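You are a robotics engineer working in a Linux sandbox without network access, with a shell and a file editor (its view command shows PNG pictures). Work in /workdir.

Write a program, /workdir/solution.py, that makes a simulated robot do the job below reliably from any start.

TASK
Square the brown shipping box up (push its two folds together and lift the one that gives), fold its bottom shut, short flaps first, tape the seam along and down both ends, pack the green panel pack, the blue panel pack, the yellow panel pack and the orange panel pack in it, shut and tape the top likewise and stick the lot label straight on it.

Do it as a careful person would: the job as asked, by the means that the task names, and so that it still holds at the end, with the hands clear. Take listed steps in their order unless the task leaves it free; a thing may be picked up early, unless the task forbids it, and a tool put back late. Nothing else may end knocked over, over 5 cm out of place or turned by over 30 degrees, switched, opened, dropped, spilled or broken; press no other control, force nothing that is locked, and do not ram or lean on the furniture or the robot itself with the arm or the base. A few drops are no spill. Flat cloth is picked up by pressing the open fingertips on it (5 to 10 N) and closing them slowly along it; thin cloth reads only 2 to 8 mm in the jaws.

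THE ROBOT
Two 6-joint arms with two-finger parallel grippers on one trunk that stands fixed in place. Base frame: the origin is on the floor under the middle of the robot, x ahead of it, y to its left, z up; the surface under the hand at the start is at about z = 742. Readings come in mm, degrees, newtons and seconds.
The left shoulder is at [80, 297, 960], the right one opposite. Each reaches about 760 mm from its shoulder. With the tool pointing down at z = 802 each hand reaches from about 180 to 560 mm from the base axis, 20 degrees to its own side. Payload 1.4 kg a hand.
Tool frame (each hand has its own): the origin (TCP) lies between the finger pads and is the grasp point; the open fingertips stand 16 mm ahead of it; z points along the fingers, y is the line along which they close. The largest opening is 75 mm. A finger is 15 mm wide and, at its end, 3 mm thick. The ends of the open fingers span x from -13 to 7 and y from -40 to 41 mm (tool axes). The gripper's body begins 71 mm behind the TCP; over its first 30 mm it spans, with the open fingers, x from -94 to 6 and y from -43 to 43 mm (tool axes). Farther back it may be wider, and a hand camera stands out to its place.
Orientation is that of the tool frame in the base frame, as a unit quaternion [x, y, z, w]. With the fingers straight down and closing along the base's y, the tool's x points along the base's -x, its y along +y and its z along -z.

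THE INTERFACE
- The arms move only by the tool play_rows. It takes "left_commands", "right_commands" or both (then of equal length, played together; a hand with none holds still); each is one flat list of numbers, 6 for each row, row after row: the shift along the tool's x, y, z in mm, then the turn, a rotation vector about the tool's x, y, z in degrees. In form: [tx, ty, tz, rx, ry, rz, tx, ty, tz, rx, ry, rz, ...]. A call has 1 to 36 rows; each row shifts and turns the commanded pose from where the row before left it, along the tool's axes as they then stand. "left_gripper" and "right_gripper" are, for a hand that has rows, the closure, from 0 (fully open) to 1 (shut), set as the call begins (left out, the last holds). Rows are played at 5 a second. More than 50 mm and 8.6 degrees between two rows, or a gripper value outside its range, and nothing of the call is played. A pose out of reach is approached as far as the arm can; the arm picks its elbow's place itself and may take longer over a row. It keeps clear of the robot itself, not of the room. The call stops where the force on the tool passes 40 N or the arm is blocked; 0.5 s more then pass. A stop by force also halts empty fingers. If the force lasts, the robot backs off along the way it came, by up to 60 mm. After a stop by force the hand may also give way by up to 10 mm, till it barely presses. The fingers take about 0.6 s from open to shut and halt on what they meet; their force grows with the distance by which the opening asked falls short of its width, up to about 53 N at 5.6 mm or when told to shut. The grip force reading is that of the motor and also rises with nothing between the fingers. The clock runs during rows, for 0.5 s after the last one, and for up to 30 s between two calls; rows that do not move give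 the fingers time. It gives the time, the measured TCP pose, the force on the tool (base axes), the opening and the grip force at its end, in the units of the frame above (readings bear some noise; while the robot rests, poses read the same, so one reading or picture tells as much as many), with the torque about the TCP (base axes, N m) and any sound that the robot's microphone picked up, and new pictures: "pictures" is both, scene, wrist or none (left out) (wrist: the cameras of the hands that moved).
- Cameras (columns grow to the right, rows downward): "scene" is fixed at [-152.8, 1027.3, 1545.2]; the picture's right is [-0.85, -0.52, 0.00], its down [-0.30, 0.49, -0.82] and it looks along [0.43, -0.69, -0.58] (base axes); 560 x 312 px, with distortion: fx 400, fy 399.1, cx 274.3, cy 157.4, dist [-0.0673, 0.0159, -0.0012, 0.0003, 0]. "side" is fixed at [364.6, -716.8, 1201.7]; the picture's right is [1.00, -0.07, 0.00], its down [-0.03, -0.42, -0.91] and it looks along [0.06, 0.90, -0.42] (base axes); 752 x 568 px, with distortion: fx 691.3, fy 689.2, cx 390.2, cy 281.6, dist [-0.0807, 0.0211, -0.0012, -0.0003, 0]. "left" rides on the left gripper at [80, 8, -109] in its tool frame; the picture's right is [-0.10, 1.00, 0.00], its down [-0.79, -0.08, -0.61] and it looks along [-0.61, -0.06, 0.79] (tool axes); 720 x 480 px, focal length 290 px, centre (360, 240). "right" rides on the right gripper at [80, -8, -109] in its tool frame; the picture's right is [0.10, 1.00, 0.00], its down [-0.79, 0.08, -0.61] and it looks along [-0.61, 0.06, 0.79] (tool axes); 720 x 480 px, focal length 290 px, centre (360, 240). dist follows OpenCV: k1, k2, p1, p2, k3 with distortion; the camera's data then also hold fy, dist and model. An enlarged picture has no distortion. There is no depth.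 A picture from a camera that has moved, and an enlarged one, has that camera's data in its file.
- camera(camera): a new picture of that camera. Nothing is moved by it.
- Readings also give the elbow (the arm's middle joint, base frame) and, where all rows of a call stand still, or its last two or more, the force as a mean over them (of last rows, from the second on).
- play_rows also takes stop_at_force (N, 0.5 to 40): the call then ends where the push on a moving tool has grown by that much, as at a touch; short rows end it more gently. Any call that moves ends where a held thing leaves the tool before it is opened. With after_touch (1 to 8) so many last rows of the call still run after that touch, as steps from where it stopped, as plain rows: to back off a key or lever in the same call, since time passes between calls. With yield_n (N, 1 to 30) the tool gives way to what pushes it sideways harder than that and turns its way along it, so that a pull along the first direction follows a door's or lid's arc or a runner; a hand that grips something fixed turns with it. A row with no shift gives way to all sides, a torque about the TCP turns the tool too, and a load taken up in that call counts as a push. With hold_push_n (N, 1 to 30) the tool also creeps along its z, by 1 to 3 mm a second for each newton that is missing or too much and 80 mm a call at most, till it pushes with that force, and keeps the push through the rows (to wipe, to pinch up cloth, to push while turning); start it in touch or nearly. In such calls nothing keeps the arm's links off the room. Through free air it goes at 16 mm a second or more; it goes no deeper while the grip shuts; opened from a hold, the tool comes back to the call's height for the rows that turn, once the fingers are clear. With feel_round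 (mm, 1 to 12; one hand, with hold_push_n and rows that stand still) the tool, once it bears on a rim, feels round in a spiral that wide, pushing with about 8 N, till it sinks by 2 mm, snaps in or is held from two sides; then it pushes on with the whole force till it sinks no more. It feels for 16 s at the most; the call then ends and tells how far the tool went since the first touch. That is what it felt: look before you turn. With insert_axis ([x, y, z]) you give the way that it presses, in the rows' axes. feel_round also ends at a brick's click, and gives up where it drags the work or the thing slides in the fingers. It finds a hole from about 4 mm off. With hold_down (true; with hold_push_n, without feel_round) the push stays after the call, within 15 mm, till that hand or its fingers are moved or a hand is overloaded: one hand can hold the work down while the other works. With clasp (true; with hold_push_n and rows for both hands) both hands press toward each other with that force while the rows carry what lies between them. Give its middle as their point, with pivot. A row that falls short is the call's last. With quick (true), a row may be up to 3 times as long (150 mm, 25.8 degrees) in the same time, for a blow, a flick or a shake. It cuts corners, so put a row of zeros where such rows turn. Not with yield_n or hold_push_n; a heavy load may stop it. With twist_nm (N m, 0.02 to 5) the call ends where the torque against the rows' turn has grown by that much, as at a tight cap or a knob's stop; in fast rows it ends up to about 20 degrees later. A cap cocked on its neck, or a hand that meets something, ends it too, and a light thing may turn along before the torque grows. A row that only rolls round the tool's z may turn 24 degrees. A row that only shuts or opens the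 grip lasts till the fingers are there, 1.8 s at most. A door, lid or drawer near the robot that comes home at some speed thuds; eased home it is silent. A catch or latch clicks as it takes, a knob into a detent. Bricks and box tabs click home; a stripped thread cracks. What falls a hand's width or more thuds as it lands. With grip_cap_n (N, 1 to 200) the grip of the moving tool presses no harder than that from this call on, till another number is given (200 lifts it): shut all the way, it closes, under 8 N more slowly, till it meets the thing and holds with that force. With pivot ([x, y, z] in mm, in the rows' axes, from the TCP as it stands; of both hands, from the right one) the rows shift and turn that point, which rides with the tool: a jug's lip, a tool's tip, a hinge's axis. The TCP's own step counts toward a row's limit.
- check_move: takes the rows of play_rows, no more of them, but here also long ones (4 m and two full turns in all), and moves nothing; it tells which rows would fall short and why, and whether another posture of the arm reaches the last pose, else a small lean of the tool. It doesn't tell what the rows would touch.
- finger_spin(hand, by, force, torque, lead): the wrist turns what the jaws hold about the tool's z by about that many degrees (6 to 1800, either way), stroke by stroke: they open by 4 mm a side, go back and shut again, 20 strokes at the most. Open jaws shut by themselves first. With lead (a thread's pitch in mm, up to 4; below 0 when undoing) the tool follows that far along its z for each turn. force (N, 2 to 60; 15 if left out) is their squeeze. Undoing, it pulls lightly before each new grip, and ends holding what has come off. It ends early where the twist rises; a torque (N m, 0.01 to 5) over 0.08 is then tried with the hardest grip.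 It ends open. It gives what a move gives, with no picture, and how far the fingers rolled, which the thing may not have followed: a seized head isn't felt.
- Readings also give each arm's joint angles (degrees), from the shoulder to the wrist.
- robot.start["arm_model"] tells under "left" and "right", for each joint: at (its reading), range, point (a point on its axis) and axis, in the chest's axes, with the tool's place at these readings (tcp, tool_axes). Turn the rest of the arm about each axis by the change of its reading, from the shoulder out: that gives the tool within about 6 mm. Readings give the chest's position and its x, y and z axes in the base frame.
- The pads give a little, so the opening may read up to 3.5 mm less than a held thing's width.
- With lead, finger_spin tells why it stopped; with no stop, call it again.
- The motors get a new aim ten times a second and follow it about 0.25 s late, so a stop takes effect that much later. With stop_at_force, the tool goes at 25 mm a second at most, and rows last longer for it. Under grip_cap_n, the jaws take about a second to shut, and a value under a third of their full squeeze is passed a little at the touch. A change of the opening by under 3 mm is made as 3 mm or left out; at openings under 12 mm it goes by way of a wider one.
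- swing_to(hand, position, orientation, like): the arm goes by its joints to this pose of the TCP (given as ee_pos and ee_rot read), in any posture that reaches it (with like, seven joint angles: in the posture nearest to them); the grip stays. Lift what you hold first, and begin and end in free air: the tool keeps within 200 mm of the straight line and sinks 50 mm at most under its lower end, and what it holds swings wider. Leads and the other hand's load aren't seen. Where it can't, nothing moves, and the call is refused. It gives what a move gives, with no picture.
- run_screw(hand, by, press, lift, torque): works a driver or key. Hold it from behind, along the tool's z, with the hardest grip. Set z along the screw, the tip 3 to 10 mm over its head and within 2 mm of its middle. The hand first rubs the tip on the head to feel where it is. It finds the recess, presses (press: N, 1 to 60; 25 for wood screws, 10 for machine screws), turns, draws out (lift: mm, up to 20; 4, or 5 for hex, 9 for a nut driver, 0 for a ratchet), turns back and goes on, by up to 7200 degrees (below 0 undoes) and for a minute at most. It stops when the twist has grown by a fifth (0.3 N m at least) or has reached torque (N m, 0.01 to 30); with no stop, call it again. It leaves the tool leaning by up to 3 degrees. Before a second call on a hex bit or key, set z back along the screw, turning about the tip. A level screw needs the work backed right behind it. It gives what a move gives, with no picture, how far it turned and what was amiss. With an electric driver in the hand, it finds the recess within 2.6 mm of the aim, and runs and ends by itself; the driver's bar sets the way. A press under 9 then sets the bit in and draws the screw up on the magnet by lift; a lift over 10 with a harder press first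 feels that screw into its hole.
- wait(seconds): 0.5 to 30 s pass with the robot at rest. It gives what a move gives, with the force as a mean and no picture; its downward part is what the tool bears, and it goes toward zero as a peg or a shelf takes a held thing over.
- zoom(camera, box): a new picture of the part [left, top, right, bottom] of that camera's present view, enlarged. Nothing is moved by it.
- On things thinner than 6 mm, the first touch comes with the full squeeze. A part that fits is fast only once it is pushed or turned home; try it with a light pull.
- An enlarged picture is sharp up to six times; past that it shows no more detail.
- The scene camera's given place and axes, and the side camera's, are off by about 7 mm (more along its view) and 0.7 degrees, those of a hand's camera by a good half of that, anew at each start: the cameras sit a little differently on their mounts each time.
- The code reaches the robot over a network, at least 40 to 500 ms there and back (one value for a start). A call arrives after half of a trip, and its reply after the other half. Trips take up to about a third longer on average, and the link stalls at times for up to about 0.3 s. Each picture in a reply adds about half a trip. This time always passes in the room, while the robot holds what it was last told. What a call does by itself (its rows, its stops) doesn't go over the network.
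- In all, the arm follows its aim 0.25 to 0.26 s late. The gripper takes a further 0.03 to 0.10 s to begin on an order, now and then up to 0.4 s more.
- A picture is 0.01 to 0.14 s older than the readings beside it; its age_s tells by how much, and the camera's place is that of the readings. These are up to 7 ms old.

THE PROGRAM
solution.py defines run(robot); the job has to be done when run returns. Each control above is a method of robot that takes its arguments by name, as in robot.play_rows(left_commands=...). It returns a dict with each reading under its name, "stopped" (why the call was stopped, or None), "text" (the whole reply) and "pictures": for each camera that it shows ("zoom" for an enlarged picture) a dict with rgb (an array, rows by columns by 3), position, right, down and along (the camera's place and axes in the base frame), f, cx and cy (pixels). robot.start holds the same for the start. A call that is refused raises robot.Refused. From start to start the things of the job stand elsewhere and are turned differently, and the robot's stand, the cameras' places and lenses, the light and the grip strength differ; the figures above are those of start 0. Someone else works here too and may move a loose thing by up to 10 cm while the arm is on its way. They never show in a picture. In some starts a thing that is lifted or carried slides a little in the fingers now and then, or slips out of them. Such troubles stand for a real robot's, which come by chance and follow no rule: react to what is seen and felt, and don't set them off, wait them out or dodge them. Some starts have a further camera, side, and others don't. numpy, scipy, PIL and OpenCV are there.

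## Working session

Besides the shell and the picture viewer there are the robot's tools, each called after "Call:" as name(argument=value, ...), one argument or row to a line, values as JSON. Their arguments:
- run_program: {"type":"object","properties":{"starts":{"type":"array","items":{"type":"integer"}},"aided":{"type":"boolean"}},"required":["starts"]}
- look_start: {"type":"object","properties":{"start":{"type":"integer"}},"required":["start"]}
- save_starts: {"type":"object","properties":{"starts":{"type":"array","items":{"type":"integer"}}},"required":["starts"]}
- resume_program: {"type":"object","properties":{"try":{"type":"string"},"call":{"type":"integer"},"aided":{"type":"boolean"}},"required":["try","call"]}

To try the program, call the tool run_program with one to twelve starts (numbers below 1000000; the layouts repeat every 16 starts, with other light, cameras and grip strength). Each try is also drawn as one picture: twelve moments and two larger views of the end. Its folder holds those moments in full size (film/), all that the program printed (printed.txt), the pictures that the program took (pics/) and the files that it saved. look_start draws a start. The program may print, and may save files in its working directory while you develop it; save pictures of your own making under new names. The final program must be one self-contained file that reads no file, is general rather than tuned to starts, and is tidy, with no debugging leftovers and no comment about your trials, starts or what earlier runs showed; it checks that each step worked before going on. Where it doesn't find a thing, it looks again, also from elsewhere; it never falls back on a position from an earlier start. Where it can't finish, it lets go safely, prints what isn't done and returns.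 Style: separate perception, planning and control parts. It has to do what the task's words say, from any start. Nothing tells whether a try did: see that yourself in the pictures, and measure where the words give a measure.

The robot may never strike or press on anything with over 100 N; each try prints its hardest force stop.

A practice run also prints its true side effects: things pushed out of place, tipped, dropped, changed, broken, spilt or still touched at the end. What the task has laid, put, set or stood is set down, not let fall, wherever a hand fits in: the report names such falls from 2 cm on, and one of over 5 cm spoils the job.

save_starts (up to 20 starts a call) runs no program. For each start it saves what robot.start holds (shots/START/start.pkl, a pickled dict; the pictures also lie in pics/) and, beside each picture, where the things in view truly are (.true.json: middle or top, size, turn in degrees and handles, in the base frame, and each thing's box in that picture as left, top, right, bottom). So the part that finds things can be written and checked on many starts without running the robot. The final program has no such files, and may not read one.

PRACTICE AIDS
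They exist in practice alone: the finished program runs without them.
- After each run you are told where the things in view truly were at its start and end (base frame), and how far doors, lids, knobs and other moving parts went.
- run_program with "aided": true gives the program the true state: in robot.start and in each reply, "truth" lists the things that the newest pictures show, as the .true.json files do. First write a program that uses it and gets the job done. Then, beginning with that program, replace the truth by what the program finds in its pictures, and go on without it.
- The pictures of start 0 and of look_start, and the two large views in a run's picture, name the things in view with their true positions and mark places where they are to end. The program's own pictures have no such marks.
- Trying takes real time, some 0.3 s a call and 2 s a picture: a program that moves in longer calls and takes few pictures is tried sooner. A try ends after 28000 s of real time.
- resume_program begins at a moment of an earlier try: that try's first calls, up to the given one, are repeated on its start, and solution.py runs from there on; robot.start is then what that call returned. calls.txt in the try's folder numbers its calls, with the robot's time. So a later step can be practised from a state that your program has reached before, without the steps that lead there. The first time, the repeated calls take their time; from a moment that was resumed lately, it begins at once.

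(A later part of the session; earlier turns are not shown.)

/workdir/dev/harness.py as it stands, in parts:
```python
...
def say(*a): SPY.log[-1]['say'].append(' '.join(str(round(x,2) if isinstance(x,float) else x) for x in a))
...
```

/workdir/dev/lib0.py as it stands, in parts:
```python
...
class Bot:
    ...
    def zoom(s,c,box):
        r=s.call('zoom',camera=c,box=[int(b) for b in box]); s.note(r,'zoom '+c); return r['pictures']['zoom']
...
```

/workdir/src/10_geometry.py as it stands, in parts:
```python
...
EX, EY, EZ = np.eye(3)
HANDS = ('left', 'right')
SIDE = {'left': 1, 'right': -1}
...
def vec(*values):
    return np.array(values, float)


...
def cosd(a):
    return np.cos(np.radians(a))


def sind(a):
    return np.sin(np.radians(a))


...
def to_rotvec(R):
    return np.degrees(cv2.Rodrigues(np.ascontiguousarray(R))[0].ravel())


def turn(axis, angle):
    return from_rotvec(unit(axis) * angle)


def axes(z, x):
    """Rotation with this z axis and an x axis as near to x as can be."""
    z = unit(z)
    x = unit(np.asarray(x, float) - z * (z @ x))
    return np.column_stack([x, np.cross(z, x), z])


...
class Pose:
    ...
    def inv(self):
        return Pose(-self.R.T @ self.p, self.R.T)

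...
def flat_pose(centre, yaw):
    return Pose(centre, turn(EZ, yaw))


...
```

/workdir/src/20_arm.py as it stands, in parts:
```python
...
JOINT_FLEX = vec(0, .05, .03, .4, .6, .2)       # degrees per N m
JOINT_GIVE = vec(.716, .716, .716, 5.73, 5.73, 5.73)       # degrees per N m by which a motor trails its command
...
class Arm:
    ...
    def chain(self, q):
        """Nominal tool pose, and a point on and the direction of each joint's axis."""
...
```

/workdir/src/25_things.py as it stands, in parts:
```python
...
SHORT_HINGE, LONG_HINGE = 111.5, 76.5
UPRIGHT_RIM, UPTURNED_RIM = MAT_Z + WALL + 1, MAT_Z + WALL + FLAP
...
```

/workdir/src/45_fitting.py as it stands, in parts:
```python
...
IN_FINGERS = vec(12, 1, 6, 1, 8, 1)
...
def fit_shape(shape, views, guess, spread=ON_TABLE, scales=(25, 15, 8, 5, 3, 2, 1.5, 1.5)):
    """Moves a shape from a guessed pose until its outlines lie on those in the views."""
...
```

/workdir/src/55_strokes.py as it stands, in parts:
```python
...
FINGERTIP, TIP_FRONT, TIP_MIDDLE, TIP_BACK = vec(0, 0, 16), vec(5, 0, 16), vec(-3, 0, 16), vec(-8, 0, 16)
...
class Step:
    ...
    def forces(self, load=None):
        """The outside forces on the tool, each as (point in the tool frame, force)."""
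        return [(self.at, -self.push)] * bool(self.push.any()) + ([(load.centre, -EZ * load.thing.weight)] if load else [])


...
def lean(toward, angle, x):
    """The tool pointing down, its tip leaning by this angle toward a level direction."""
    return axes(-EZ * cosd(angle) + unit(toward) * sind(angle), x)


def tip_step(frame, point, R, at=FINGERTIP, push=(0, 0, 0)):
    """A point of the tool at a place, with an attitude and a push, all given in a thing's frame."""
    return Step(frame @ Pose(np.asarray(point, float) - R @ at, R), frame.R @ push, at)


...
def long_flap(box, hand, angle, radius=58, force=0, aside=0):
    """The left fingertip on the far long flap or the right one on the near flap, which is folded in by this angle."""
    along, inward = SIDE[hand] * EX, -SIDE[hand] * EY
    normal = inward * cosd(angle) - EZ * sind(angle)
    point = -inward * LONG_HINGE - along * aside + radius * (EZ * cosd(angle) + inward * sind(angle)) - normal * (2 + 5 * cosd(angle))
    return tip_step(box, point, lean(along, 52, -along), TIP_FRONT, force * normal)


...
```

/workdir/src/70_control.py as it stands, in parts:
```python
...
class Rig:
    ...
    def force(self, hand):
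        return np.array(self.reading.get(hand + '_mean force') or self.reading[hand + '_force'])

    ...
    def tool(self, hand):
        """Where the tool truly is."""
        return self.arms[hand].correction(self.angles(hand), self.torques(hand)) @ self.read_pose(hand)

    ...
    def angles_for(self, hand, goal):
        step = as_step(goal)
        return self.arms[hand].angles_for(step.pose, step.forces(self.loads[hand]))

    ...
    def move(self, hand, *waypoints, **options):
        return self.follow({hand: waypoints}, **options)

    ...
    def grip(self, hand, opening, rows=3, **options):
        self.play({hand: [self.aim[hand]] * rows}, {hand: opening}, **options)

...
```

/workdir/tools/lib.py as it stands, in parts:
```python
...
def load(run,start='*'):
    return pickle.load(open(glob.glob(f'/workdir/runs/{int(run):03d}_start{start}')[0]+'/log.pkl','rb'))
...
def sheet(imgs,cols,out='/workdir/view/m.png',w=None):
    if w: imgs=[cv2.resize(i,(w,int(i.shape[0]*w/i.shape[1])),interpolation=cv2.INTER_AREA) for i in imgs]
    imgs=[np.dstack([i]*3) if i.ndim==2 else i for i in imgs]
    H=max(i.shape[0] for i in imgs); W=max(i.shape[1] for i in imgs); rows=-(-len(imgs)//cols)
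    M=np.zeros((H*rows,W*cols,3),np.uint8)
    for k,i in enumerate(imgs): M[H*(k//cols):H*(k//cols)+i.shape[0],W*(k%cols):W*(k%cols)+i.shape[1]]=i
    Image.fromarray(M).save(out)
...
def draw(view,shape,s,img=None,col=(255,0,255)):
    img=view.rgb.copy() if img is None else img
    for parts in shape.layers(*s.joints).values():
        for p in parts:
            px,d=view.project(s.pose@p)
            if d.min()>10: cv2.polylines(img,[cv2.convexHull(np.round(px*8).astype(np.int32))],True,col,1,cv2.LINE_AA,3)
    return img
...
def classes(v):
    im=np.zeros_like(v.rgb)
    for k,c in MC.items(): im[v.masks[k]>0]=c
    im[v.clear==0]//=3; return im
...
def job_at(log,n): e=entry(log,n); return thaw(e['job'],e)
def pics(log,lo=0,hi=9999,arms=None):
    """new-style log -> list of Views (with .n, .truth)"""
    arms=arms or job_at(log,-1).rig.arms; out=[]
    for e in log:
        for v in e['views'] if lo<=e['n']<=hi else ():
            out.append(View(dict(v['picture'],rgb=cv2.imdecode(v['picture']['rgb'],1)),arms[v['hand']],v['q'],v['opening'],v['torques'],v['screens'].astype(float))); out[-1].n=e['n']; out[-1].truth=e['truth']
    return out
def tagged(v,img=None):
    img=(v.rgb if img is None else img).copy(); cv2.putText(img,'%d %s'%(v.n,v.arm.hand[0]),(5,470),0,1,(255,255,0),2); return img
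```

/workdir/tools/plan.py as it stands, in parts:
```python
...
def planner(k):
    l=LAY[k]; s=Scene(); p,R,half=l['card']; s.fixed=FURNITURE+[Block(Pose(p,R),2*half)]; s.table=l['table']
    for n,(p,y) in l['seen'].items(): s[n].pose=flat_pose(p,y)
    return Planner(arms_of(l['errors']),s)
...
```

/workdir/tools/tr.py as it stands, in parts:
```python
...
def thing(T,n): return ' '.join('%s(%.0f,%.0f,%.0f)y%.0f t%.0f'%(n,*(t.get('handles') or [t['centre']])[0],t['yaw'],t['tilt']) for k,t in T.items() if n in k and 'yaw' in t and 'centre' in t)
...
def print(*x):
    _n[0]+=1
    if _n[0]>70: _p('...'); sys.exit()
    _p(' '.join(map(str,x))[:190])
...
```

```bash
cd /workdir; cat > dev/x1.py <<'EOF'
def main(job):
    rig=job.rig; box=job.scene['box'].pose
    def rep(tag):
        r=SPY.camera(camera='scene'); T=SPY.truth
        t=box.inv()@(rig.tool('left')@TIP_FRONT)
        say(tag,'a%.1f S%.1f/%.1f w%.1f t%.1f'%(T['box front top flap']['now'],T['box left top flap']['now'],T['box right top flap']['now'],T['box right wall']['now'],T['box']['tilt']),t,'FL',-rig.force('left')@box.R,'FR',-rig.force('right')@box.R)
    for a,f in((0,0),(5,2),(10,3),(15,3),(20,4),(25,4),(25,6),(25,8),(30,8)):
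        rig.move('left',long_flap(box,'left',a,60,f,12),step=8,rest=2); rep((a,f))
    for c in('scene','side'):
        try:
            p=SPY.camera(camera=c)['pictures'][c]; d=box@(0,30,30)-p['position']; x,y=[p['cx']+p['f']*(d@p['right'])/(d@p['along']),p['cy']+p['f']*(d@p['down'])/(d@p['along'])]; s=p['f']*190/(d@p['along'])
            cv2.imwrite(c+'.png',SPY.zoom(camera=c,box=[int(x-s),int(y-s*.8),int(x+s),int(y+s*.8)])['pictures']['zoom']['rgb'][...,::-1])
        except Exception as e: print(e)
    for a,f in((30,10),(35,10),(45,8),(55,8)):
        rig.move('left',long_flap(box,'left',a,60,f,12),step=8,rest=2); rep((a,f))
EOF
./build.py 68_46:398 dev/x1.py
```

```text
resume 068_start46 call 398 step 10
```

Call:
resume_program(
  try="068_start46",
  call=398,
  aided=true,
)

```text
start 46: the program ran to its end; ended at 880 s after 30 calls; force stops 0; side effects: lot carton back top is still touched; lot carton front top is still touched; picture: runs/069_start46/film.png
truly, at the start (base frame, mm): brown shipping box middle [438.0, -23.0, 744.0], turned -88.0 degrees; green panel pack middle [441.0, 373.0, 760.0], turned -5.0 degrees; brown shipping box inside top [393.0, -24.0, 820.0], turned -88.0 degrees; blue panel pack middle [459.0, 195.0, 760.0], turned 31.0 degrees; yellow panel pack middle [414.0, -341.0, 760.0], turned -29.0 degrees; orange panel pack middle [530.0, -349.0, 760.0], turned -29.0 degrees; lot label middle [544.0, 323.0, 815.0], turned -84.0 degrees; brown shipping box back bottom flap middle [354.0, -175.0, 753.0], turned to 0.0 degrees (shut 90.0, open 0.0); brown shipping box right bottom flap middle [359.0, -210.0, 746.0], turned to -0.0 degrees (shut 90.0, open 0.0); brown shipping box front bottom flap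 middle [349.0, -25.0, 744.0], turned to 0.0 degrees (shut 90.0, open 0.0); brown shipping box back wall middle [443.0, -172.0, 753.0], turned to 178.0 degrees (shut 90.0, open 0.0); brown shipping box left bottom flap middle [352.0, 10.0, 750.0], turned to 0.0 degrees (shut 90.0, open 0.0); brown shipping box right wall middle [444.0, -208.0, 746.0], turned to 2.0 degrees (shut 90.0, open 0.0); brown shipping box left wall middle [437.0, 12.0, 750.0], turned to 2.0 degrees (shut 90.0, open 0.0); brown shipping box back top flap middle [532.0, -170.0, 753.0], turned to 0.0 degrees (shut 90.0, open 0.0); brown shipping box right top flap middle [529.0, -205.0, 746.0], turned to -0.0 degrees (shut 90.0, open 0.0)
truly, at the end (base frame, mm): brown shipping box middle [431.0, 12.0, 794.0], turned -93.0 degrees; green panel pack middle [389.0, 13.0, 769.0], turned -93.0 degrees; brown shipping box inside top [355.0, 16.0, 750.0], turned -93.0 degrees; blue panel pack middle [328.0, 12.0, 769.0], turned -90.0 degrees; yellow panel pack middle [390.0, 31.0, 809.0], turned 87.0 degrees; orange panel pack middle [327.0, 32.0, 809.0], turned 87.0 degrees; lot label middle [544.0, 323.0, 815.0], turned -84.0 degrees; brown shipping box back top flap middle [316.0, 12.0, 845.0], turned to 90.3 degrees (shut 90.0, open 0.0); brown shipping box left top flap middle [360.0, 86.0, 841.0], turned to 90.0 degrees (shut 90.0, open 0.0); brown shipping box right top flap middle [349.0, -61.0, 839.0], turned to 92.6 degrees (shut 90.0, open 0.0); brown shipping box back wall middle [278.0, 13.0, 794.0], turned to 92.6 degrees (shut 90.0, open 0.0); brown shipping box front top flap middle [410.0, 13.0, 877.0], turned to 33.8 degrees (shut 90.0, open 0.0); brown shipping box left wall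 middle [360.0, 125.0, 794.0], turned to 87.4 degrees (shut 90.0, open 0.0); brown shipping box back bottom flap middle [316.0, 12.0, 744.0], turned to 90.2 degrees (shut 90.0, open 0.0); brown shipping box right wall middle [349.0, -99.0, 794.0], turned to 87.4 degrees (shut 90.0, open 0.0); brown shipping box left bottom flap middle [360.0, 86.0, 747.0], turned to 89.9 degrees (shut 90.0, open 0.0)
truly, parts that move: brown shipping box back bottom flap turns from 90 (shut) to 0 (open) degrees: 0 at the start, 0 to 90.4 on the way, 90.2 at the end; brown shipping box right bottom flap turns from 90 (shut) to 0 (open) degrees: -0 at the start, -0 to 169.3 on the way, 89.9 at the end; brown shipping box front bottom flap turns from 90 (shut) to 0 (open) degrees: 0 at the start, 0 to 90.4 on the way, 90 at the end; brown shipping box back wall turns from 90 (shut) to 0 (open) degrees: 178 at the start, 45 to 178 on the way, 92.6 at the end; brown shipping box left bottom flap turns from 90 (shut) to 0 (open) degrees: 0 at the start, 0 to 169.9 on the way, 89.9 at the end; brown shipping box right wall turns from 90 (shut) to 0 (open) degrees: 2 at the start, 2 to 135 on the way, 87.4 at the end; brown shipping box left wall turns from 90 (shut) to 0 (open) degrees: 2 at the start, 2 to 135 on the way, 87.4 at the end; brown shipping box back top flap turns from 90 (shut) to 0 (open) degrees: 0 at the start, 0 to 90.4 on the way, 90.3 at the end
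```

```bash
cd /workdir; python3 tools/tr.py 69 46 | grep "FL" ; python3 - <<'EOF'
exec(open('/workdir/tools/lib.py').read())
sheet([np.array(Image.open(f).convert('RGB')) for f in glob.glob('/workdir/runs/069_start46/s*e.png')],2,w=560)
EOF
```

```text
       (0, 0) a0.4 S90.0/92.6 w87.4 t90.0 [-13.1  88.3  58.5] FL [-0.3 -2.9  0.1] FR [  0.5  -0.3 -18. ]
       (5, 2) a5.6 S90.0/92.6 w87.4 t90.0 [-12.4  79.9  59.2] FL [ 0.2 -2.3 -1.1] FR [  0.6  -0.1 -17.9]
       (10, 3) a7.3 S90.0/92.6 w87.4 t92.0 [-12.   72.8  62.4] FL [-0.4 -4.2 -1.6] FR [  0.4   0.1 -17.7]
       (15, 3) a9.0 S90.0/92.6 w87.4 t93.0 [-11.5  68.9  63.1] FL [ 0.1 -5.2 -2.4] FR [  0.2  -0.1 -18.3]
       (20, 4) a13.7 S90.0/92.6 w87.4 t93.0 [-11.5  61.6  62.4] FL [ 0.9 -5.5 -3.2] FR [  0.4   0.2 -18.3]
       (25, 4) a14.5 S90.0/92.6 w87.4 t93.0 [-11.1  60.1  62.2] FL [ 0.8 -4.3 -3.1] FR [  0.5  -0.1 -18.7]
       (25, 6) a17.4 S90.0/92.6 w87.4 t93.0 [-11.3  56.   61.1] FL [ 0.1 -5.5 -4.5] FR [  0.5   0.3 -18.2]
       (25, 8) a20.6 S90.0/92.6 w87.4 t93.0 [-10.7  52.3  59.9] FL [ 0.  -5.7 -4.1] FR [ -0.1   0.2 -18.4]
       (30, 8) a26.8 S90.0/92.6 w87.4 t93.0 [-10.7  47.9  56.6] FL [-0.1 -6.7 -5.3] FR [  0.2   0.  -18.5]
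       (30, 10) a46.7 S90.0/92.6 w87.4 t93.0 [-11.6  32.9  46.8] FL [-1.  -6.2 -3.9] FR [  0.2   0.  -17.9]
       (35, 10) a30.8 S90.0/92.6 w87.4 t90.0 [-25.2 -15.7  29.1] FL [ 0.5 -1.4 -1.9] FR [  0.7  -0.6 -18.4]
       (45, 8) a30.6 S90.0/92.6 w87.4 t90.0 [-27.5 -18.7  17.5] FL [-0.2 -0.4 -2.5] FR [  0.7  -0.2 -18. ]
       (55, 8) a33.8 S90.0/92.6 w87.4 t90.0 [-27.3 -20.5  13.5] FL [ 0.3  1.4 -5.9] FR [  0.3  -0.4 -18.2]
```

View /workdir/view/m.png

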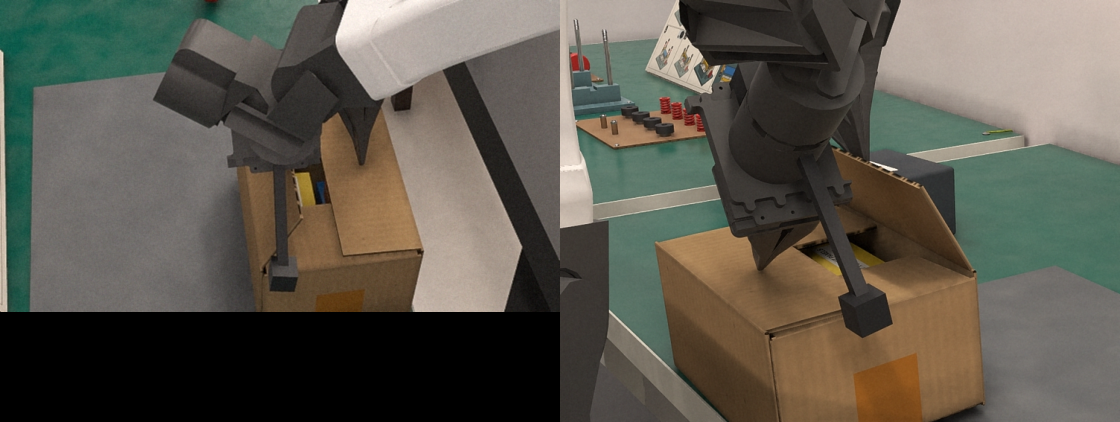

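```bash
cd /workdir
cat > /tmp/fl.py <<'EOF'
exec(open('/workdir/tools/plan.py').read())
P=planner(14); arms=P.arms
def step(box,h,a,R,F,r=55):
    inward=-SIDE[h]*EY; n=inward*cosd(a)-EZ*sind(a); p=-inward*LONG_HINGE+r*(EZ*cosd(a)+inward*sind(a))
    return tip_step(box,p,R,TIP_MIDDLE,F*n)
def comp(arm,st):
    q=arm.angles_for(st.pose)[0]; tool,pts,d=arm.chain(q); J=np.cross(d,tool@st.at-pts).T
    return J@np.diag(np.radians(JOINT_GIVE+JOINT_FLEX)/1000)@J.T
def window(box,h,R,F=8):
    A=np.arange(5,96,5.); B=np.column_stack([box.R@(-SIDE[h]*EY),EZ]); cmds=[]
    for a in A:
        st=step(box,h,min(a,90),R,F*min(1,a/15)+(a>90)*3); C=B.T@comp(arms[h],st)@B; cmds.append((55*vec(sind(min(a,90)),cosd(min(a,90)))+C@(B.T@st.push),C))
    ok=[]
    for M in range(150,900,25):
        a=0.; good=True
        for c,C in cmds:
            while a<90:
                n=vec(cosd(a),-sind(a)); f=max(c@n,0)/(n@C@n); r=(c-C@n*f)@vec(sind(a),cosd(a))
                if r>71: good=False
                if f*r<M*min(1,a/15): break
                a+=1
        if good and a>=86: ok.append(M)
    return (min(ok),max(ok)) if ok else (0,0)
for yaw in(-90,-48):
  for rim in(UPTURNED_RIM,UPRIGHT_RIM):
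    box=flat_pose((400,-10,rim),yaw)
    for h in HANDS:
        inward=-SIDE[h]*EY; along=SIDE[h]*EX; o='%d %d %s old%s'%(yaw,rim,h,window(box,h,lean(along,52,-along)))
        for a in(0,15,30,45,55):
            for b in(0,15,30,45,55):
                res=[]
                for spin in range(0,360,45):
                    R=axes(-EZ+inward*np.tan(np.radians(a))+along*np.tan(np.radians(b)),turn(EZ,spin)@-inward)
                    res.append((min(arms[h].angles_for(s.pose,s.forces())[1] for s in[step(box,h,x,R,8*(x>0)) for x in(-18,15,50,90)]),spin,R))
                m,spin,R=max(res,key=lambda x:x[0])
                if m>6: o+=' | %d,%d,%d m%.0f %s'%(a,b,spin,m,window(box,h,R)); break
        print(o)
EOF
python3 /tmp/fl.py
```

```text
-90 919 left old(0, 0) | 0,30,45 m15 (0, 0) | 15,55,225 m9 (150, 450)
-90 919 right old(400, 425) | 0,15,315 m18 (375, 425) | 15,0,315 m17 (400, 425) | 30,0,135 m29 (225, 425) | 45,0,135 m43 (150, 475) | 55,0,0 m40 (150, 425)
-90 844 left old(0, 0) | 0,15,45 m13 (0, 0) | 15,45,225 m9 (250, 425)
-90 844 right old(0, 0) | 0,0,315 m19 (400, 425) | 15,0,135 m32 (350, 425) | 30,0,0 m44 (400, 425) | 45,0,0 m48 (350, 425) | 55,0,0 m40 (250, 425)
-48 919 left old(400, 425) | 0,15,180 m18 (350, 425) | 15,15,0 m10 (350, 425) | 30,30,45 m24 (350, 425) | 45,45,180 m33 (150, 425) | 55,45,45 m15 (300, 425)
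-48 919 right old(200, 425) | 15,0,90 m25 (0, 0) | 30,0,45 m44 (0, 0) | 45,0,0 m41 (0, 0) | 55,0,0 m29 (425, 425)
-48 844 left old(400, 425) | 0,0,0 m14 (350, 425) | 15,15,180 m26 (350, 425) | 30,15,180 m12 (300, 425) | 45,30,45 m19 (325, 425) | 55,45,180 m26 (150, 450)
-48 844 right old(275, 425) | 0,0,90 m21 (0, 0) | 15,0,45 m40 (0, 0) | 30,0,0 m46 (0, 0) | 45,0,0 m28 (0, 0) | 55,0,0 m17 (0, 0)
```

```bash
cd /workdir; cat > /tmp/fl.py <<'EOF'
exec(open('/workdir/tools/plan.py').read())
P=planner(14); arms=P.arms
def step(box,h,a,R,F,r):
    inward=-SIDE[h]*EY; n=inward*cosd(a)-EZ*sind(a); p=-inward*LONG_HINGE+r*(EZ*cosd(a)+inward*sind(a))
    return tip_step(box,p,R,TIP_MIDDLE,F*n)
def comp(arm,st):
    q=arm.angles_for(st.pose)[0]; tool,pts,d=arm.chain(q); J=np.cross(d,tool@st.at-pts).T
    return J@np.diag(np.radians(JOINT_GIVE+JOINT_FLEX)/1000)@J.T
def show(box,h,R,F=8,r0=52):
    A=np.arange(5,101,5.); B=np.column_stack([box.R@(-SIDE[h]*EY),EZ]); cmds=[]
    for a in A:
        st=step(box,h,min(a,90),R,F*min(1,a/15)+max(a-90,0)*.5,r0); C=B.T@comp(arms[h],st)@B; cmds.append((r0*vec(sind(min(a,90)),cosd(min(a,90)))+C@(B.T@st.push),C))
    o='C(%.1f %.1f %.1f)'%(cmds[8][1][0,0],cmds[8][1][0,1],cmds[8][1][1,1])
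    for M in (280,350,420,490,560):
        a=0.; rs=[]
        for c,C in cmds:
            while True:
                n=vec(cosd(a),-sind(a)); f=max(c@n,0)/(n@C@n); r=(c-C@n*f)@vec(sind(a),cosd(a))
                if f*r<M*min(1,a/15)+1 or a>=90: break
                a+=.5
            rs.append(r)
        o+=' | %d: a%.0f r%.0f-%.0f'%(M,a,min(rs),max(rs))
    return o
for yaw,rim in((-90,UPTURNED_RIM),(-48,UPTURNED_RIM),(-48,UPRIGHT_RIM)):
    box=flat_pose((400,-10,rim),yaw)
    for h in HANDS:
        inward=-SIDE[h]*EY; along=SIDE[h]*EX; print(yaw,rim,h,'old',show(box,h,lean(along,52,-along),7,58))
        for a in(15,30,45,55):
            for b in(0,15,30,45,55):
                res=[]
                for spin in range(0,360,45):
                    R=axes(-EZ+inward*np.tan(np.radians(a))+along*np.tan(np.radians(b)),turn(EZ,spin)@-inward)
                    res.append((min(arms[h].angles_for(s.pose,s.forces())[1] for s in[step(box,h,x,R,8*(x>0),52) for x in(-18,15,50,90)]),spin,R))
                m,spin,R=max(res,key=lambda x:x[0])
                if m>6: print('    %d,%d,%d m%.0f'%(a,b,spin,m),show(box,h,R)); break
EOF
python3 /tmp/fl.py
```

```text
-90 919.0 left old C(7.1 -1.9 6.5) | 280: a90 r58-79 | 350: a90 r58-74 | 420: a32 r-12-58 | 490: a14 r-32-58 | 560: a12 r-34-58
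    15,55,225 m10 C(4.6 0.2 6.4) | 280: a90 r52-62 | 350: a90 r52-59 | 420: a90 r47-52 | 490: a14 r-60-52 | 560: a12 r-64-52
-90 919.0 right old C(7.1 1.4 5.1) | 280: a90 r58-75 | 350: a90 r58-69 | 420: a14 r-66-58 | 490: a12 r-67-58 | 560: a11 r-67-58
    15,0,315 m18 C(7.3 1.3 3.3) | 280: a90 r52-75 | 350: a90 r52-71 | 420: a15 r-51-52 | 490: a13 r-51-52 | 560: a11 r-51-52
    30,0,135 m30 C(4.2 2.5 4.5) | 280: a90 r50-65 | 350: a90 r51-62 | 420: a15 r-78-52 | 490: a13 r-78-52 | 560: a12 r-77-51
    45,0,135 m44 C(2.8 2.3 5.4) | 280: a90 r49-60 | 350: a90 r51-57 | 420: a90 r52-52 | 490: a14 r-95-52 | 560: a12 r-95-52
    55,0,0 m40 C(3.7 2.9 5.5) | 280: a90 r49-64 | 350: a90 r51-60 | 420: a15 r-96-52 | 490: a13 r-95-52 | 560: a12 r-94-51
-48 919.0 left old C(6.6 -0.8 8.8) | 280: a90 r58-74 | 350: a90 r58-69 | 420: a15 r-69-58 | 490: a13 r-73-58 | 560: a12 r-76-58
    15,15,180 m10 C(6.2 0.9 4.7) | 280: a90 r52-71 | 350: a90 r52-66 | 420: a15 r-59-52 | 490: a13 r-61-52 | 560: a11 r-62-52
    30,30,45 m25 C(6.6 0.3 5.1) | 280: a90 r52-71 | 350: a90 r52-66 | 420: a15 r-58-52 | 490: a13 r-59-52 | 560: a12 r-61-52
    45,45,180 m33 C(4.8 1.0 6.1) | 280: a90 r52-64 | 350: a90 r52-61 | 420: a15 r-71-52 | 490: a13 r-73-52 | 560: a12 r-75-52
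    55,45,45 m16 C(5.5 1.2 5.5) | 280: a90 r52-68 | 350: a90 r52-64 | 420: a15 r-69-52 | 490: a13 r-70-52 | 560: a11 r-72-52
-48 919.0 right old C(5.6 -0.3 4.1) | 280: a90 r58-67 | 350: a90 r58-63 | 420: a90 r56-58 | 490: a14 r-40-58 | 560: a12 r-41-58
    15,0,90 m26 C(7.8 2.4 3.5) | 280: a90 r52-83 | 350: a90 r52-78 | 420: a15 r-57-52 | 490: a12 r-57-52 | 560: a11 r-56-52
    30,0,45 m44 C(7.3 3.6 4.4) | 280: a90 r51-84 | 350: a90 r51-80 | 420: a15 r-69-52 | 490: a12 r-67-52 | 560: a10 r-66-51
    45,0,0 m40 C(6.1 4.8 6.0) | 280: a90 r48-81 | 350: a90 r50-78 | 420: a15 r-88-52 | 490: a12 r-83-52 | 560: a10 r-81-51
    55,0,0 m29 C(4.9 5.2 7.5) | 280: a90 r47-76 | 350: a90 r50-72 | 420: a15 r-109-52 | 490: a12 r-101-51 | 560: a10 r-99-51
-48 844.0 left old C(6.6 -0.9 8.4) | 280: a90 r58-74 | 350: a90 r58-69 | 420: a28 r-39-58 | 490: a13 r-68-58 | 560: a12 r-70-58
    15,15,180 m27 C(6.3 0.7 4.6) | 280: a90 r52-70 | 350: a90 r52-66 | 420: a15 r-56-52 | 490: a13 r-57-52 | 560: a12 r-58-52
    30,15,180 m13 C(5.5 1.3 4.9) | 280: a90 r52-68 | 350: a90 r52-65 | 420: a15 r-64-52 | 490: a13 r-66-52 | 560: a11 r-67-52
    45,30,45 m20 C(6.0 1.0 4.8) | 280: a90 r52-70 | 350: a90 r52-66 | 420: a15 r-60-52 | 490: a13 r-61-52 | 560: a11 r-63-52
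    55,45,180 m26 C(4.1 0.8 6.1) | 280: a90 r52-61 | 350: a90 r52-58 | 420: a90 r51-52 | 490: a14 r-69-52 | 560: a12 r-72-52
-48 844.0 right old C(6.0 0.2 4.1) | 280: a90 r58-68 | 350: a90 r58-64 | 420: a90 r55-58 | 490: a14 r-47-58 | 560: a12 r-48-58
    15,0,45 m40 C(8.6 2.2 3.0) | 280: a90 r52-87 | 350: a90 r52-82 | 420: a15 r-49-52 | 490: a12 r-48-52 | 560: a11 r-48-52
    30,0,0 m45 C(8.2 3.9 3.9) | 280: a90 r50-90 | 350: a90 r51-85 | 420: a15 r-59-52 | 490: a12 r-58-52 | 560: a10 r-56-51
    45,0,0 m28 C(6.9 5.4 5.7) | 280: a90 r47-88 | 350: a90 r50-83 | 420: a15 r-77-52 | 490: a12 r-77-52 | 560: a10 r-77-51
    55,0,0 m17 C(5.7 5.8 7.1) | 280: a90 r46-82 | 350: a90 r49-78 | 420: a15 r-94-52 | 490: a12 r-94-51 | 560: a10 r-94-51
```

```bash
cd /workdir; python3 tools/tr.py 68 44 272 300 -h | cut -c1-200; echo; python3 tools/tr.py 68 44 300 405 -t box | grep -v "^       see \(gr\|bl\|ye\|or\)" | cut -c1-150
```

```text
272 613s pack>take_pack>take L  l[347,295,827] F[-1,0,-2] w45.2 mid(412,-1,794)y-93 t90 w87 B90/91/90/90 T0/-0/1/1
275 615s pack>see_box>watch_box    
       see box [411.4   4.8 842.7] -93.6 [-0.8 -3.3 -3.1  2.2 -0.9] share 0.97 doubt 1.17
277 616s pack>way_in>check_load    
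       conf [349.  289.1 832.4] 102.6 [] share 0.4 doubt 7.05
       load [ 4.  0. -4.] [  0.   0. 180.]
       need reach into the box 20.0
280 623s pack>way_in>check_load    
       conf [432.    7.7 977.7] 84.7 [] share 0.54 doubt 4.37
       load [ 4.  0. -4.] [  0.   0. 180.]
       need reach into the box 20.0
281 625s pack L  l[436,13,930] F[-3,3,-2] w45.2  left hand out of reach, approached as far as the arm can:row 6 (row 6: the arm would meet the other arm; short by 11.0 mm and 1
       PRINT Trying again: a move was out of reach.
285 629s pack>see_box>watch_box    
       see box [412.9   3.1 843.3] -94.0 [-1.4 -0.  -4.3  3.1 -0.9] share 0.78 doubt 1.86
287 630s pack>way_in>check_load    
       conf [430.8   9.3 985.2] 85.1 [] share 0.58 doubt 4.09
       load [ 4.  0. -4.] [  0.   0. 180.]
       need reach into the box 20.0
291 634s pack>way_in>check_load    
       conf [429.6   4.5 973.9] 83.8 [] share 0.57 doubt 4.25
       load [ 4.  0. -4.] [  0.   0. 180.]
       need reach into the box 20.0
295 642s pack>release>shift L  l[444,7,785] F[1,0,1] w45.2 mid(412,-1,794)y-93 t90 w87 B90/90/90/90 T0/-0/1/1
299 648s pack    
       STEP 7 pack the blue panel pack | need grip the blue pack -0.31

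300 652s take>go>travel L   mid(412,-1,794)y-93 t90 w87 B90/90/90/90 T0/-0/1/1
302 653s move_pack>take_pack>take    
307 663s move_pack>take_pack>take L   
       need put the blue aside 20.0
310 670s move_pack>set_down>check_load    
       conf [558.7 235.5 836.4] 83.2 [] share 0.55 doubt 2.31 | load [ 4.  0. -4.] [ 18.8   1.3 178.9]
317 678s pack>move_pack>set_down    
320 681s pack>take_pack>take    
328 693s pack>see_box>watch_box    
       see box [410.9   5.7 843.5] -93.8 [-0.2 -4.2 -3.5  3.2 -0.9] share 0.98 doubt 1.5
330 694s pack>way_in>check_load    
       conf [554.3 235.2 823.9] 83.0 [] share 0.51 doubt 2.67
       load [ 4.  0. -4.] [  0.   0. 180.]
       need reach into the box 20.0
334 705s pack>way_in>check_load    
       conf [387.3  12.8 979.2] 84.1 [] share 0.52 doubt 4.11
       load [ 4.  0. -4.] [  0.   0. 180.]
       need reach into the box 20.0
336 710s pack L   mid(412,-1,794)y-93 t90 w87 B90/90/90/90 T-0/-0/1/1
337 712s pack L   mid(412,-1,794)y-93 t90 w87 B90/90/90/90 T-2/-0/1/1
340 718s pack L   mid(412,-1,794)y-93 t90 w87 B90/90/90/90 T-2/-0/1/0
342 719s pack    
       STEP 8 pack the yellow panel pack | need grip the yellow pack 20.0
345 723s pack>take_pack>take    
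353 736s pack>see_box>watch_box    
       see box [412.7   4.1 843.7] -92.9 [-0.1 -3.6 -1.6  0.8  0. ] share 0.97 doubt 1.2
355 737s pack>way_in>check_load    
       conf [ 333.  -281.9  832.7] 97.2 [] share 0.94 doubt 1.69
       load [ 5.6  0.3 -4.1] [  -2.9    0.  -179.8]
       need reach into the box 20.0
357 749s pack>go>travel R    right hand out of reach, approached as far as the arm can:row 12 (row 12: the arm would meet the other arm; short by 3.0 
       PRINT Trying again: a move was out of reach.
361 752s pack>see_box>watch_box    
       see box [413.6   3.6 843.9] -93.2 [ 0.6 -4.5 -3.4  0.5 -6.7] share 0.95 doubt 1.32
363 754s pack>way_in>check_load    
       conf [429.3   5.7 979.6] -93.8 [] share 0.61 doubt 3.83
       load [ 5.6  0.3 -4.1] [  -2.9    0.  -179.8]
       need reach into the box 20.0
367 757s pack>way_in>check_load    
       conf [431.6   6.5 977.3] -92.5 [] share 0.67 doubt 3.61
       load [ 5.6  0.3 -4.1] [  -2.9    0.  -179.8]
       need reach into the box 20.0
377 771s pack    
       STEP 9 pack the orange panel pack | need grip the orange pack 20.0
380 776s pack>take_pack>take    
388 787s pack>see_box>watch_box    
       see box [411.4   2.  843.9] -93.0 [-0.3 -3.6 -7.4  1.3 -0.3] share 0.97 doubt 1.23
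390 789s pack>way_in>check_load    
       conf [ 555.8 -299.3  827.2] 88.8 [] share 0.74 doubt 1.69
       load [-6.3 -0.2 -3. ] [-0.1 -0.3  0.1]
       need reach into the box 20.0
394 798s pack>way_in>check_load    
       conf [388.3   6.7 979.4] 88.5 [] share 0.69 doubt 2.42
       load [-7.1 -0.3 -2.1] [-0.2  0.5  0.3]
       need reach into the box 20.0
404 813s pack    
       STEP 10 fold the top shut
```

```bash
cd /workdir; python3 tools/tr.py 68 44 @13 530 -h -t label | cut -c1-220; python3 - <<'EOF'
exec(open('/workdir/tools/lib.py').read())
for s in (44,46):
    L=load(68,s); print(s,[(x.split()[1],round(e['time'])) for e in L for x in e['say'] if x.startswith('STEP')], 'cpu',round(sum(e.get('cpu',0) for e in L)))
    for e in L:
        for k,v in e.items():
            if 'reach' in k: print(e['n'],e['where'],k,v,e[k.split()[0]+'_joint angles'])
EOF
```

```text
506 1062s return_gun>set_down    label(495,386,815)y-100 t0 label(533,380,777)y-100 t0
       see tape gun [ 408.9 -458.2  769.5] 3.0 [] share 0.96 doubt 1.01 | STEP 13 stick the lot label on
510 1067s label>see_box>watch_box    
       see box [408.8   2.3 844.3] -49.5 [-2.6 90.  90.  87.2 92.1] share 0.99 doubt 0.51
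513 1072s label    
       see lot label [494.4 388.1 815.2] -100.1 [] share 0.95 doubt 1.23 | need put the label on 20.0
520 1083s label>peel_label>grip L  l[461,409,830] F[-2,2,2] w0.7 label(497,386,824)y-101 t1 label(533,380,777)y-100 t0
521 1086s label>peel_label L  l[436,411,854] F[0,0,0] w0.3 label(470,386,836)y-107 t23 label(533,380,777)y-100 t0
522 1087s label>peel_label>shift L  l[434,410,886] F[0,-1,-1] w0.3 label(464,388,860)y-107 t35 label(533,380,777)y-100 t0
523 1091s stick_label>go>travel L  l[424,67,909] F[3,0,0] w0.3 label(436,30,883)y-145 t35 label(533,380,777)y-100 t0
524 1092s label>stick_label L  l[425,67,889] F[-1,1,1] w0.3 label(438,26,870)y-145 t26 label(533,380,777)y-100 t0
525 1093s label>stick_label>settle L  l[425,68,886] F[1,0,0] w0.3 label(438,26,868)y-145 t24 label(533,380,777)y-100 t0
528 1097s label>stick_label L  l[427,66,865] F[-1,1,2] w0.3 label(440,22,858)y-145 t14 label(533,380,777)y-100 t0
       PRINT Trying again: there is no room or reach to press the label on.
529 1099s back_off LR  l[420,95,894] F[1,0,-1] w0.3 r[350,-107,1019] F[0,0,-1] w74.9 label(432,53,872)y-146 t29 label(533,380,777)y-100 t0
44 [('0', 0), ('1', 80), ('2', 279), ('3', 308), ('4', 361), ('5', 537), ('6', 601), ('7', 648), ('8', 719), ('9', 771), ('10', 813), ('11', 888), ('12', 1038), ('13', 1062)] cpu 32
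281 ['pack'] left hand out of reach, approached as far as the arm can row 6 (row 6: the arm would meet the other arm; short by 11.0 mm and 1.0 degrees) [40.9, 44.3, 0.0, 54.1, 71.4, 88.1, -53.4]
357 ['pack', 'go', 'travel'] right hand out of reach, approached as far as the arm can row 12 (row 12: the arm would meet the other arm; short by 3.0 mm and 2.0 degrees) [41.4, 41.6, 0.0, 48.5, 73.8, 85.6, -46.0]
46 [('0', 0), ('1', 85), ('2', 191), ('3', 221), ('4', 275), ('5', 454), ('6', 550), ('7', 624), ('8', 672), ('9', 720), ('10', 795)] cpu 34
```

```bash
cd /workdir; cat > /tmp/cl.py <<'EOF'
exec(open('/workdir/tools/lib.py').read())
ims=[]
for run,s in ((68,44),(68,46),(67,34),(67,33),(67,38)):
    L=load(run,s)
    for e in L:
        if 'check_load' in e['where'] and e['views']:
            j=job_at(L,e['n']-1); v=pics(L,e['n'],e['n'])[0]; ld=j.rig.loads[v.arm.hand]
            f=fit_shape(ld.thing.shape,[v],v.tool@ld.grip.inv(),IN_FINGERS); d=ld.grip@v.tool.inv()@f.pose
            print(s,e['n'],ld.thing.name,ld.grip.p[0].round(),d.p,to_rotvec(d.R),'sh %.2f len %.0f db %.1f'%(f.share,f.length,f.doubt))
            if (s,e['n']) in [(44,276),(44,279),(44,333),(44,362)] or s==44 and ld.thing.name=='tape gun' and len(ims)<2: ims+=[np.hstack([draw(v,ld.thing.shape,f)[:360,180:540],classes(v)[:360,180:540]])]
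sheet(ims,2,w=560)
EOF
python3 /tmp/cl.py
```

```text
44 80 orange -4.0 [ 1.9  0.2 -1.9] [ 0.1  0.4 -0.1] sh 0.75 len 182 db 3.5
44 188 tape gun 15.0 [-3.5  0.1  0.1] [-0.   2.4  0.3] sh 1.00 len 113 db 5.8
44 214 tape gun 45.0 [ 0.9 -0.   1.3] [-0.   0.4 -0. ] sh 0.94 len 154 db 4.1
44 232 tape gun 45.0 [ 1.8 -0.1  2.2] [ 0.   0.9 -0.3] sh 0.94 len 154 db 4.4
44 276 green 4.0 [-2.7 -0.1 -1.6] [-0.  -1.3 -0. ] sh 0.40 len 99 db 7.1
44 279 green 4.0 [-3.  -0.1  0.1] [ 0.   2.1 -0.1] sh 0.54 len 124 db 4.4
44 286 green 4.0 [-3.  -0.  -0.5] [ 0.   1.6 -0. ] sh 0.58 len 139 db 4.1
44 290 green 4.0 [-3.2 -0.  -0.4] [ 0.   1.9 -0.1] sh 0.60 len 139 db 4.2
44 309 blue 4.0 [-3.9 -0.2  0.9] [-0.  -1.1  0. ] sh 0.54 len 136 db 2.8
44 329 blue 4.0 [-1.1  0.1 -2. ] [ 0.1 -1.   0.1] sh 0.51 len 140 db 2.5
44 333 blue 4.0 [-0.3  0.  -1. ] [ 0. -0.  0.] sh 0.52 len 101 db 4.1
44 354 yellow 4.0 [-1.7 -0.3  0.1] [-0.  -1.8 -0.1] sh 0.94 len 251 db 1.7
44 362 yellow 6.0 [-0.9 -0.2 -0.8] [-0.   0.8 -0.1] sh 0.62 len 111 db 3.4
44 366 yellow 6.0 [-0.8 -0.1 -1. ] [-0.   0.6 -0.1] sh 0.69 len 118 db 3.6
44 389 orange -4.0 [ 2.3  0.1 -1. ] [ 0.1  0.3 -0.1] sh 0.74 len 214 db 1.7
44 393 orange -6.0 [ 0.7  0.1 -0.7] [ 0.1 -0.9 -0.2] sh 0.69 len 152 db 2.4
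44 459 tape gun 45.0 [ 0.7 -0.1  1. ] [ 0.  -0.4 -0.1] sh 0.93 len 133 db 5.1
44 477 tape gun 45.0 [ 1.2 -0.1  2. ] [-0.   0.4 -0.3] sh 0.94 len 154 db 4.6
44 498 tape gun 15.0 [-0.  -0.1  1.1] [0.  1.9 0. ] sh 0.88 len 103 db 5.7
46 52 blue -4.0 [ 2.3 -0.5  0.5] [-0.2  2.   0.3] sh 0.78 len 224 db 1.8
46 137 tape gun 15.0 [-4.8  0.2  2.8] [-0.   3.8 -0.1] sh 0.88 len 104 db 5.8
46 162 tape gun 45.0 [ 3.6 -0.1  1.2] [ 0.1 -4.4 -0.1] sh 0.87 len 135 db 5.1
46 180 tape gun 45.0 [ 4.3 -0.   0.6] [ 0.1 -4.3 -0.3] sh 0.88 len 148 db 5.3
46 247 green -4.0 [ 0.2  0.1 -1.7] [ 0.2  1.1 -0.1] sh 0.69 len 127 db 6.6
46 267 green -4.0 [-0.1 -0.1 -1.4] [-0.   0.9  0.1] sh 0.54 len 138 db 6.0
46 271 green -4.0 [ 0.7 -0.1 -1. ] [-0.  -1.3 -0. ] sh 0.55 len 132 db 3.9
46 293 blue -4.0 [ 0.7 -0.1  2.1] [0.  0.9 0. ] sh 0.71 len 200 db 1.7
46 297 blue -5.0 [ 1.  -0.1 -1.7] [ 0.1  0.2 -0. ] sh 0.56 len 115 db 2.4
46 321 yellow 4.0 [ 2.3 -0.4  2.5] [ 0.  -0.7 -0.1] sh 0.78 len 221 db 1.7
46 325 yellow 2.0 [-1.  -0.2 -1. ] [ 0.   0.5 -0. ] sh 0.70 len 112 db 3.7
46 346 orange 4.0 [ 0.7 -0.7  4.3] [-0.3 -0.3 -0.5] sh 0.70 len 189 db 1.7
46 366 orange 4.0 [ 2.3 -0.4  3. ] [ 0.1 -0.  -0.1] sh 0.76 len 214 db 1.9
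46 370 orange 2.0 [-0.5 -0.2 -1.4] [-0.  -1.1 -0.1] sh 0.58 len 128 db 3.9
34 52 orange -4.0 [ 1.   0.2 -0.7] [ 0.1  0.5 -0.1] sh 0.91 len 265 db 1.7
34 122 tape gun 15.0 [ 2.  -0.1  1.7] [0.  2.4 0. ] sh 1.00 len 89 db 5.9
34 163 tape gun 15.0 [ 2.6 -0.   2.7] [0.  1.4 0. ] sh 1.00 len 99 db 7.3
34 190 tape gun 15.0 [-1.7 -0.1  1.1] [0.  1.3 0. ] sh 1.00 len 99 db 7.0
34 251 tape gun 45.0 [ 1.3 -0.1  1.5] [ 0.  -0.7 -0.1] sh 0.93 len 144 db 3.2
34 269 tape gun 45.0 [ 1.3 -0.   1.5] [ 0.  -0.2 -0.3] sh 0.94 len 154 db 4.2
33 54 orange 4.0 [-1.8  0.  -0.2] [0.  1.5 0. ] sh 0.20 len 30 db 5.8
33 82 blue 4.0 [-1.4  0.2  0.3] [ 0.1 -0.9  0.1] sh 0.61 len 154 db 2.4
33 123 orange -4.0 [-0.1  0.   0.2] [-0.  -1.1 -0. ] sh 0.23 len 37 db 6.5
```

View /workdir/view/m.png

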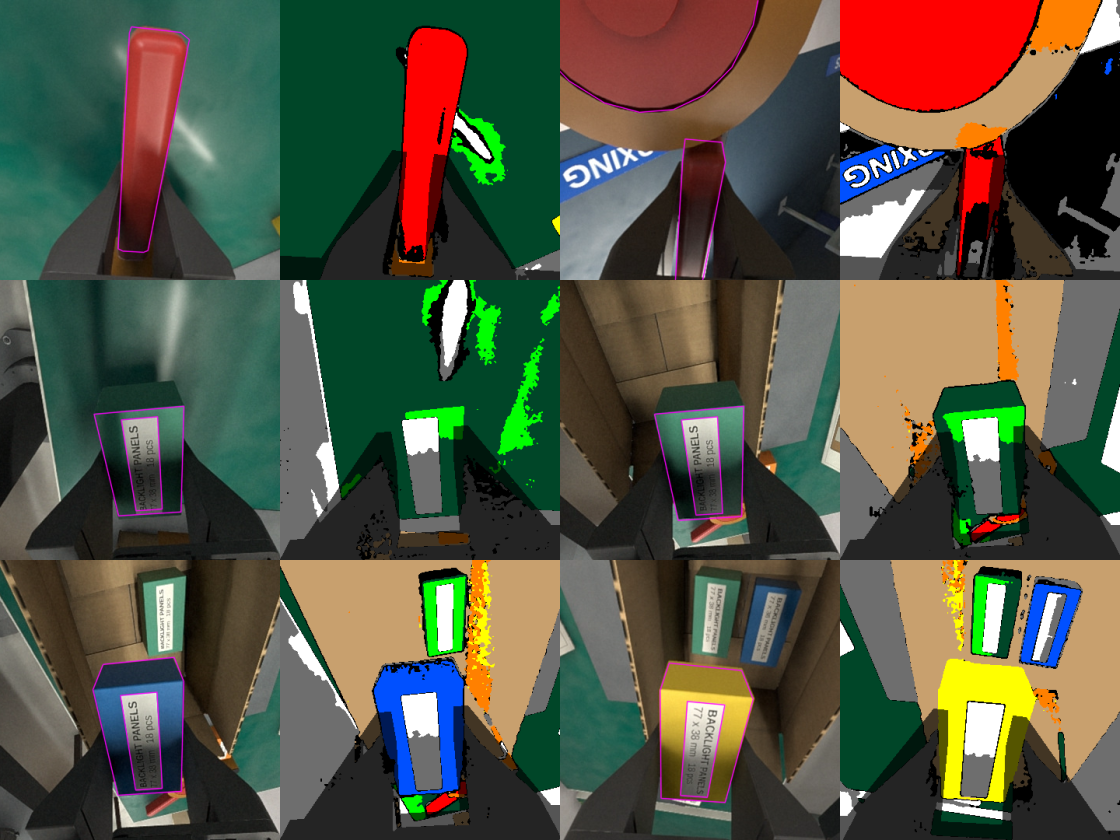

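```bash
cd /workdir; cat > /tmp/lb.py <<'EOF'
exec(open('/workdir/tools/lib.py').read())
L=load(68,44); ims=[tagged(v) for v in pics(L,507,528)]
L=load(68,46); n=[e['n'] for e in L if any(s.startswith('STEP 5') for s in e['say'])][0]; ims+=[tagged(v) for v in pics(L,n-2,n)]
sheet(ims,3,w=480)
EOF
python3 /tmp/lb.py
```

```text
(no output)
```

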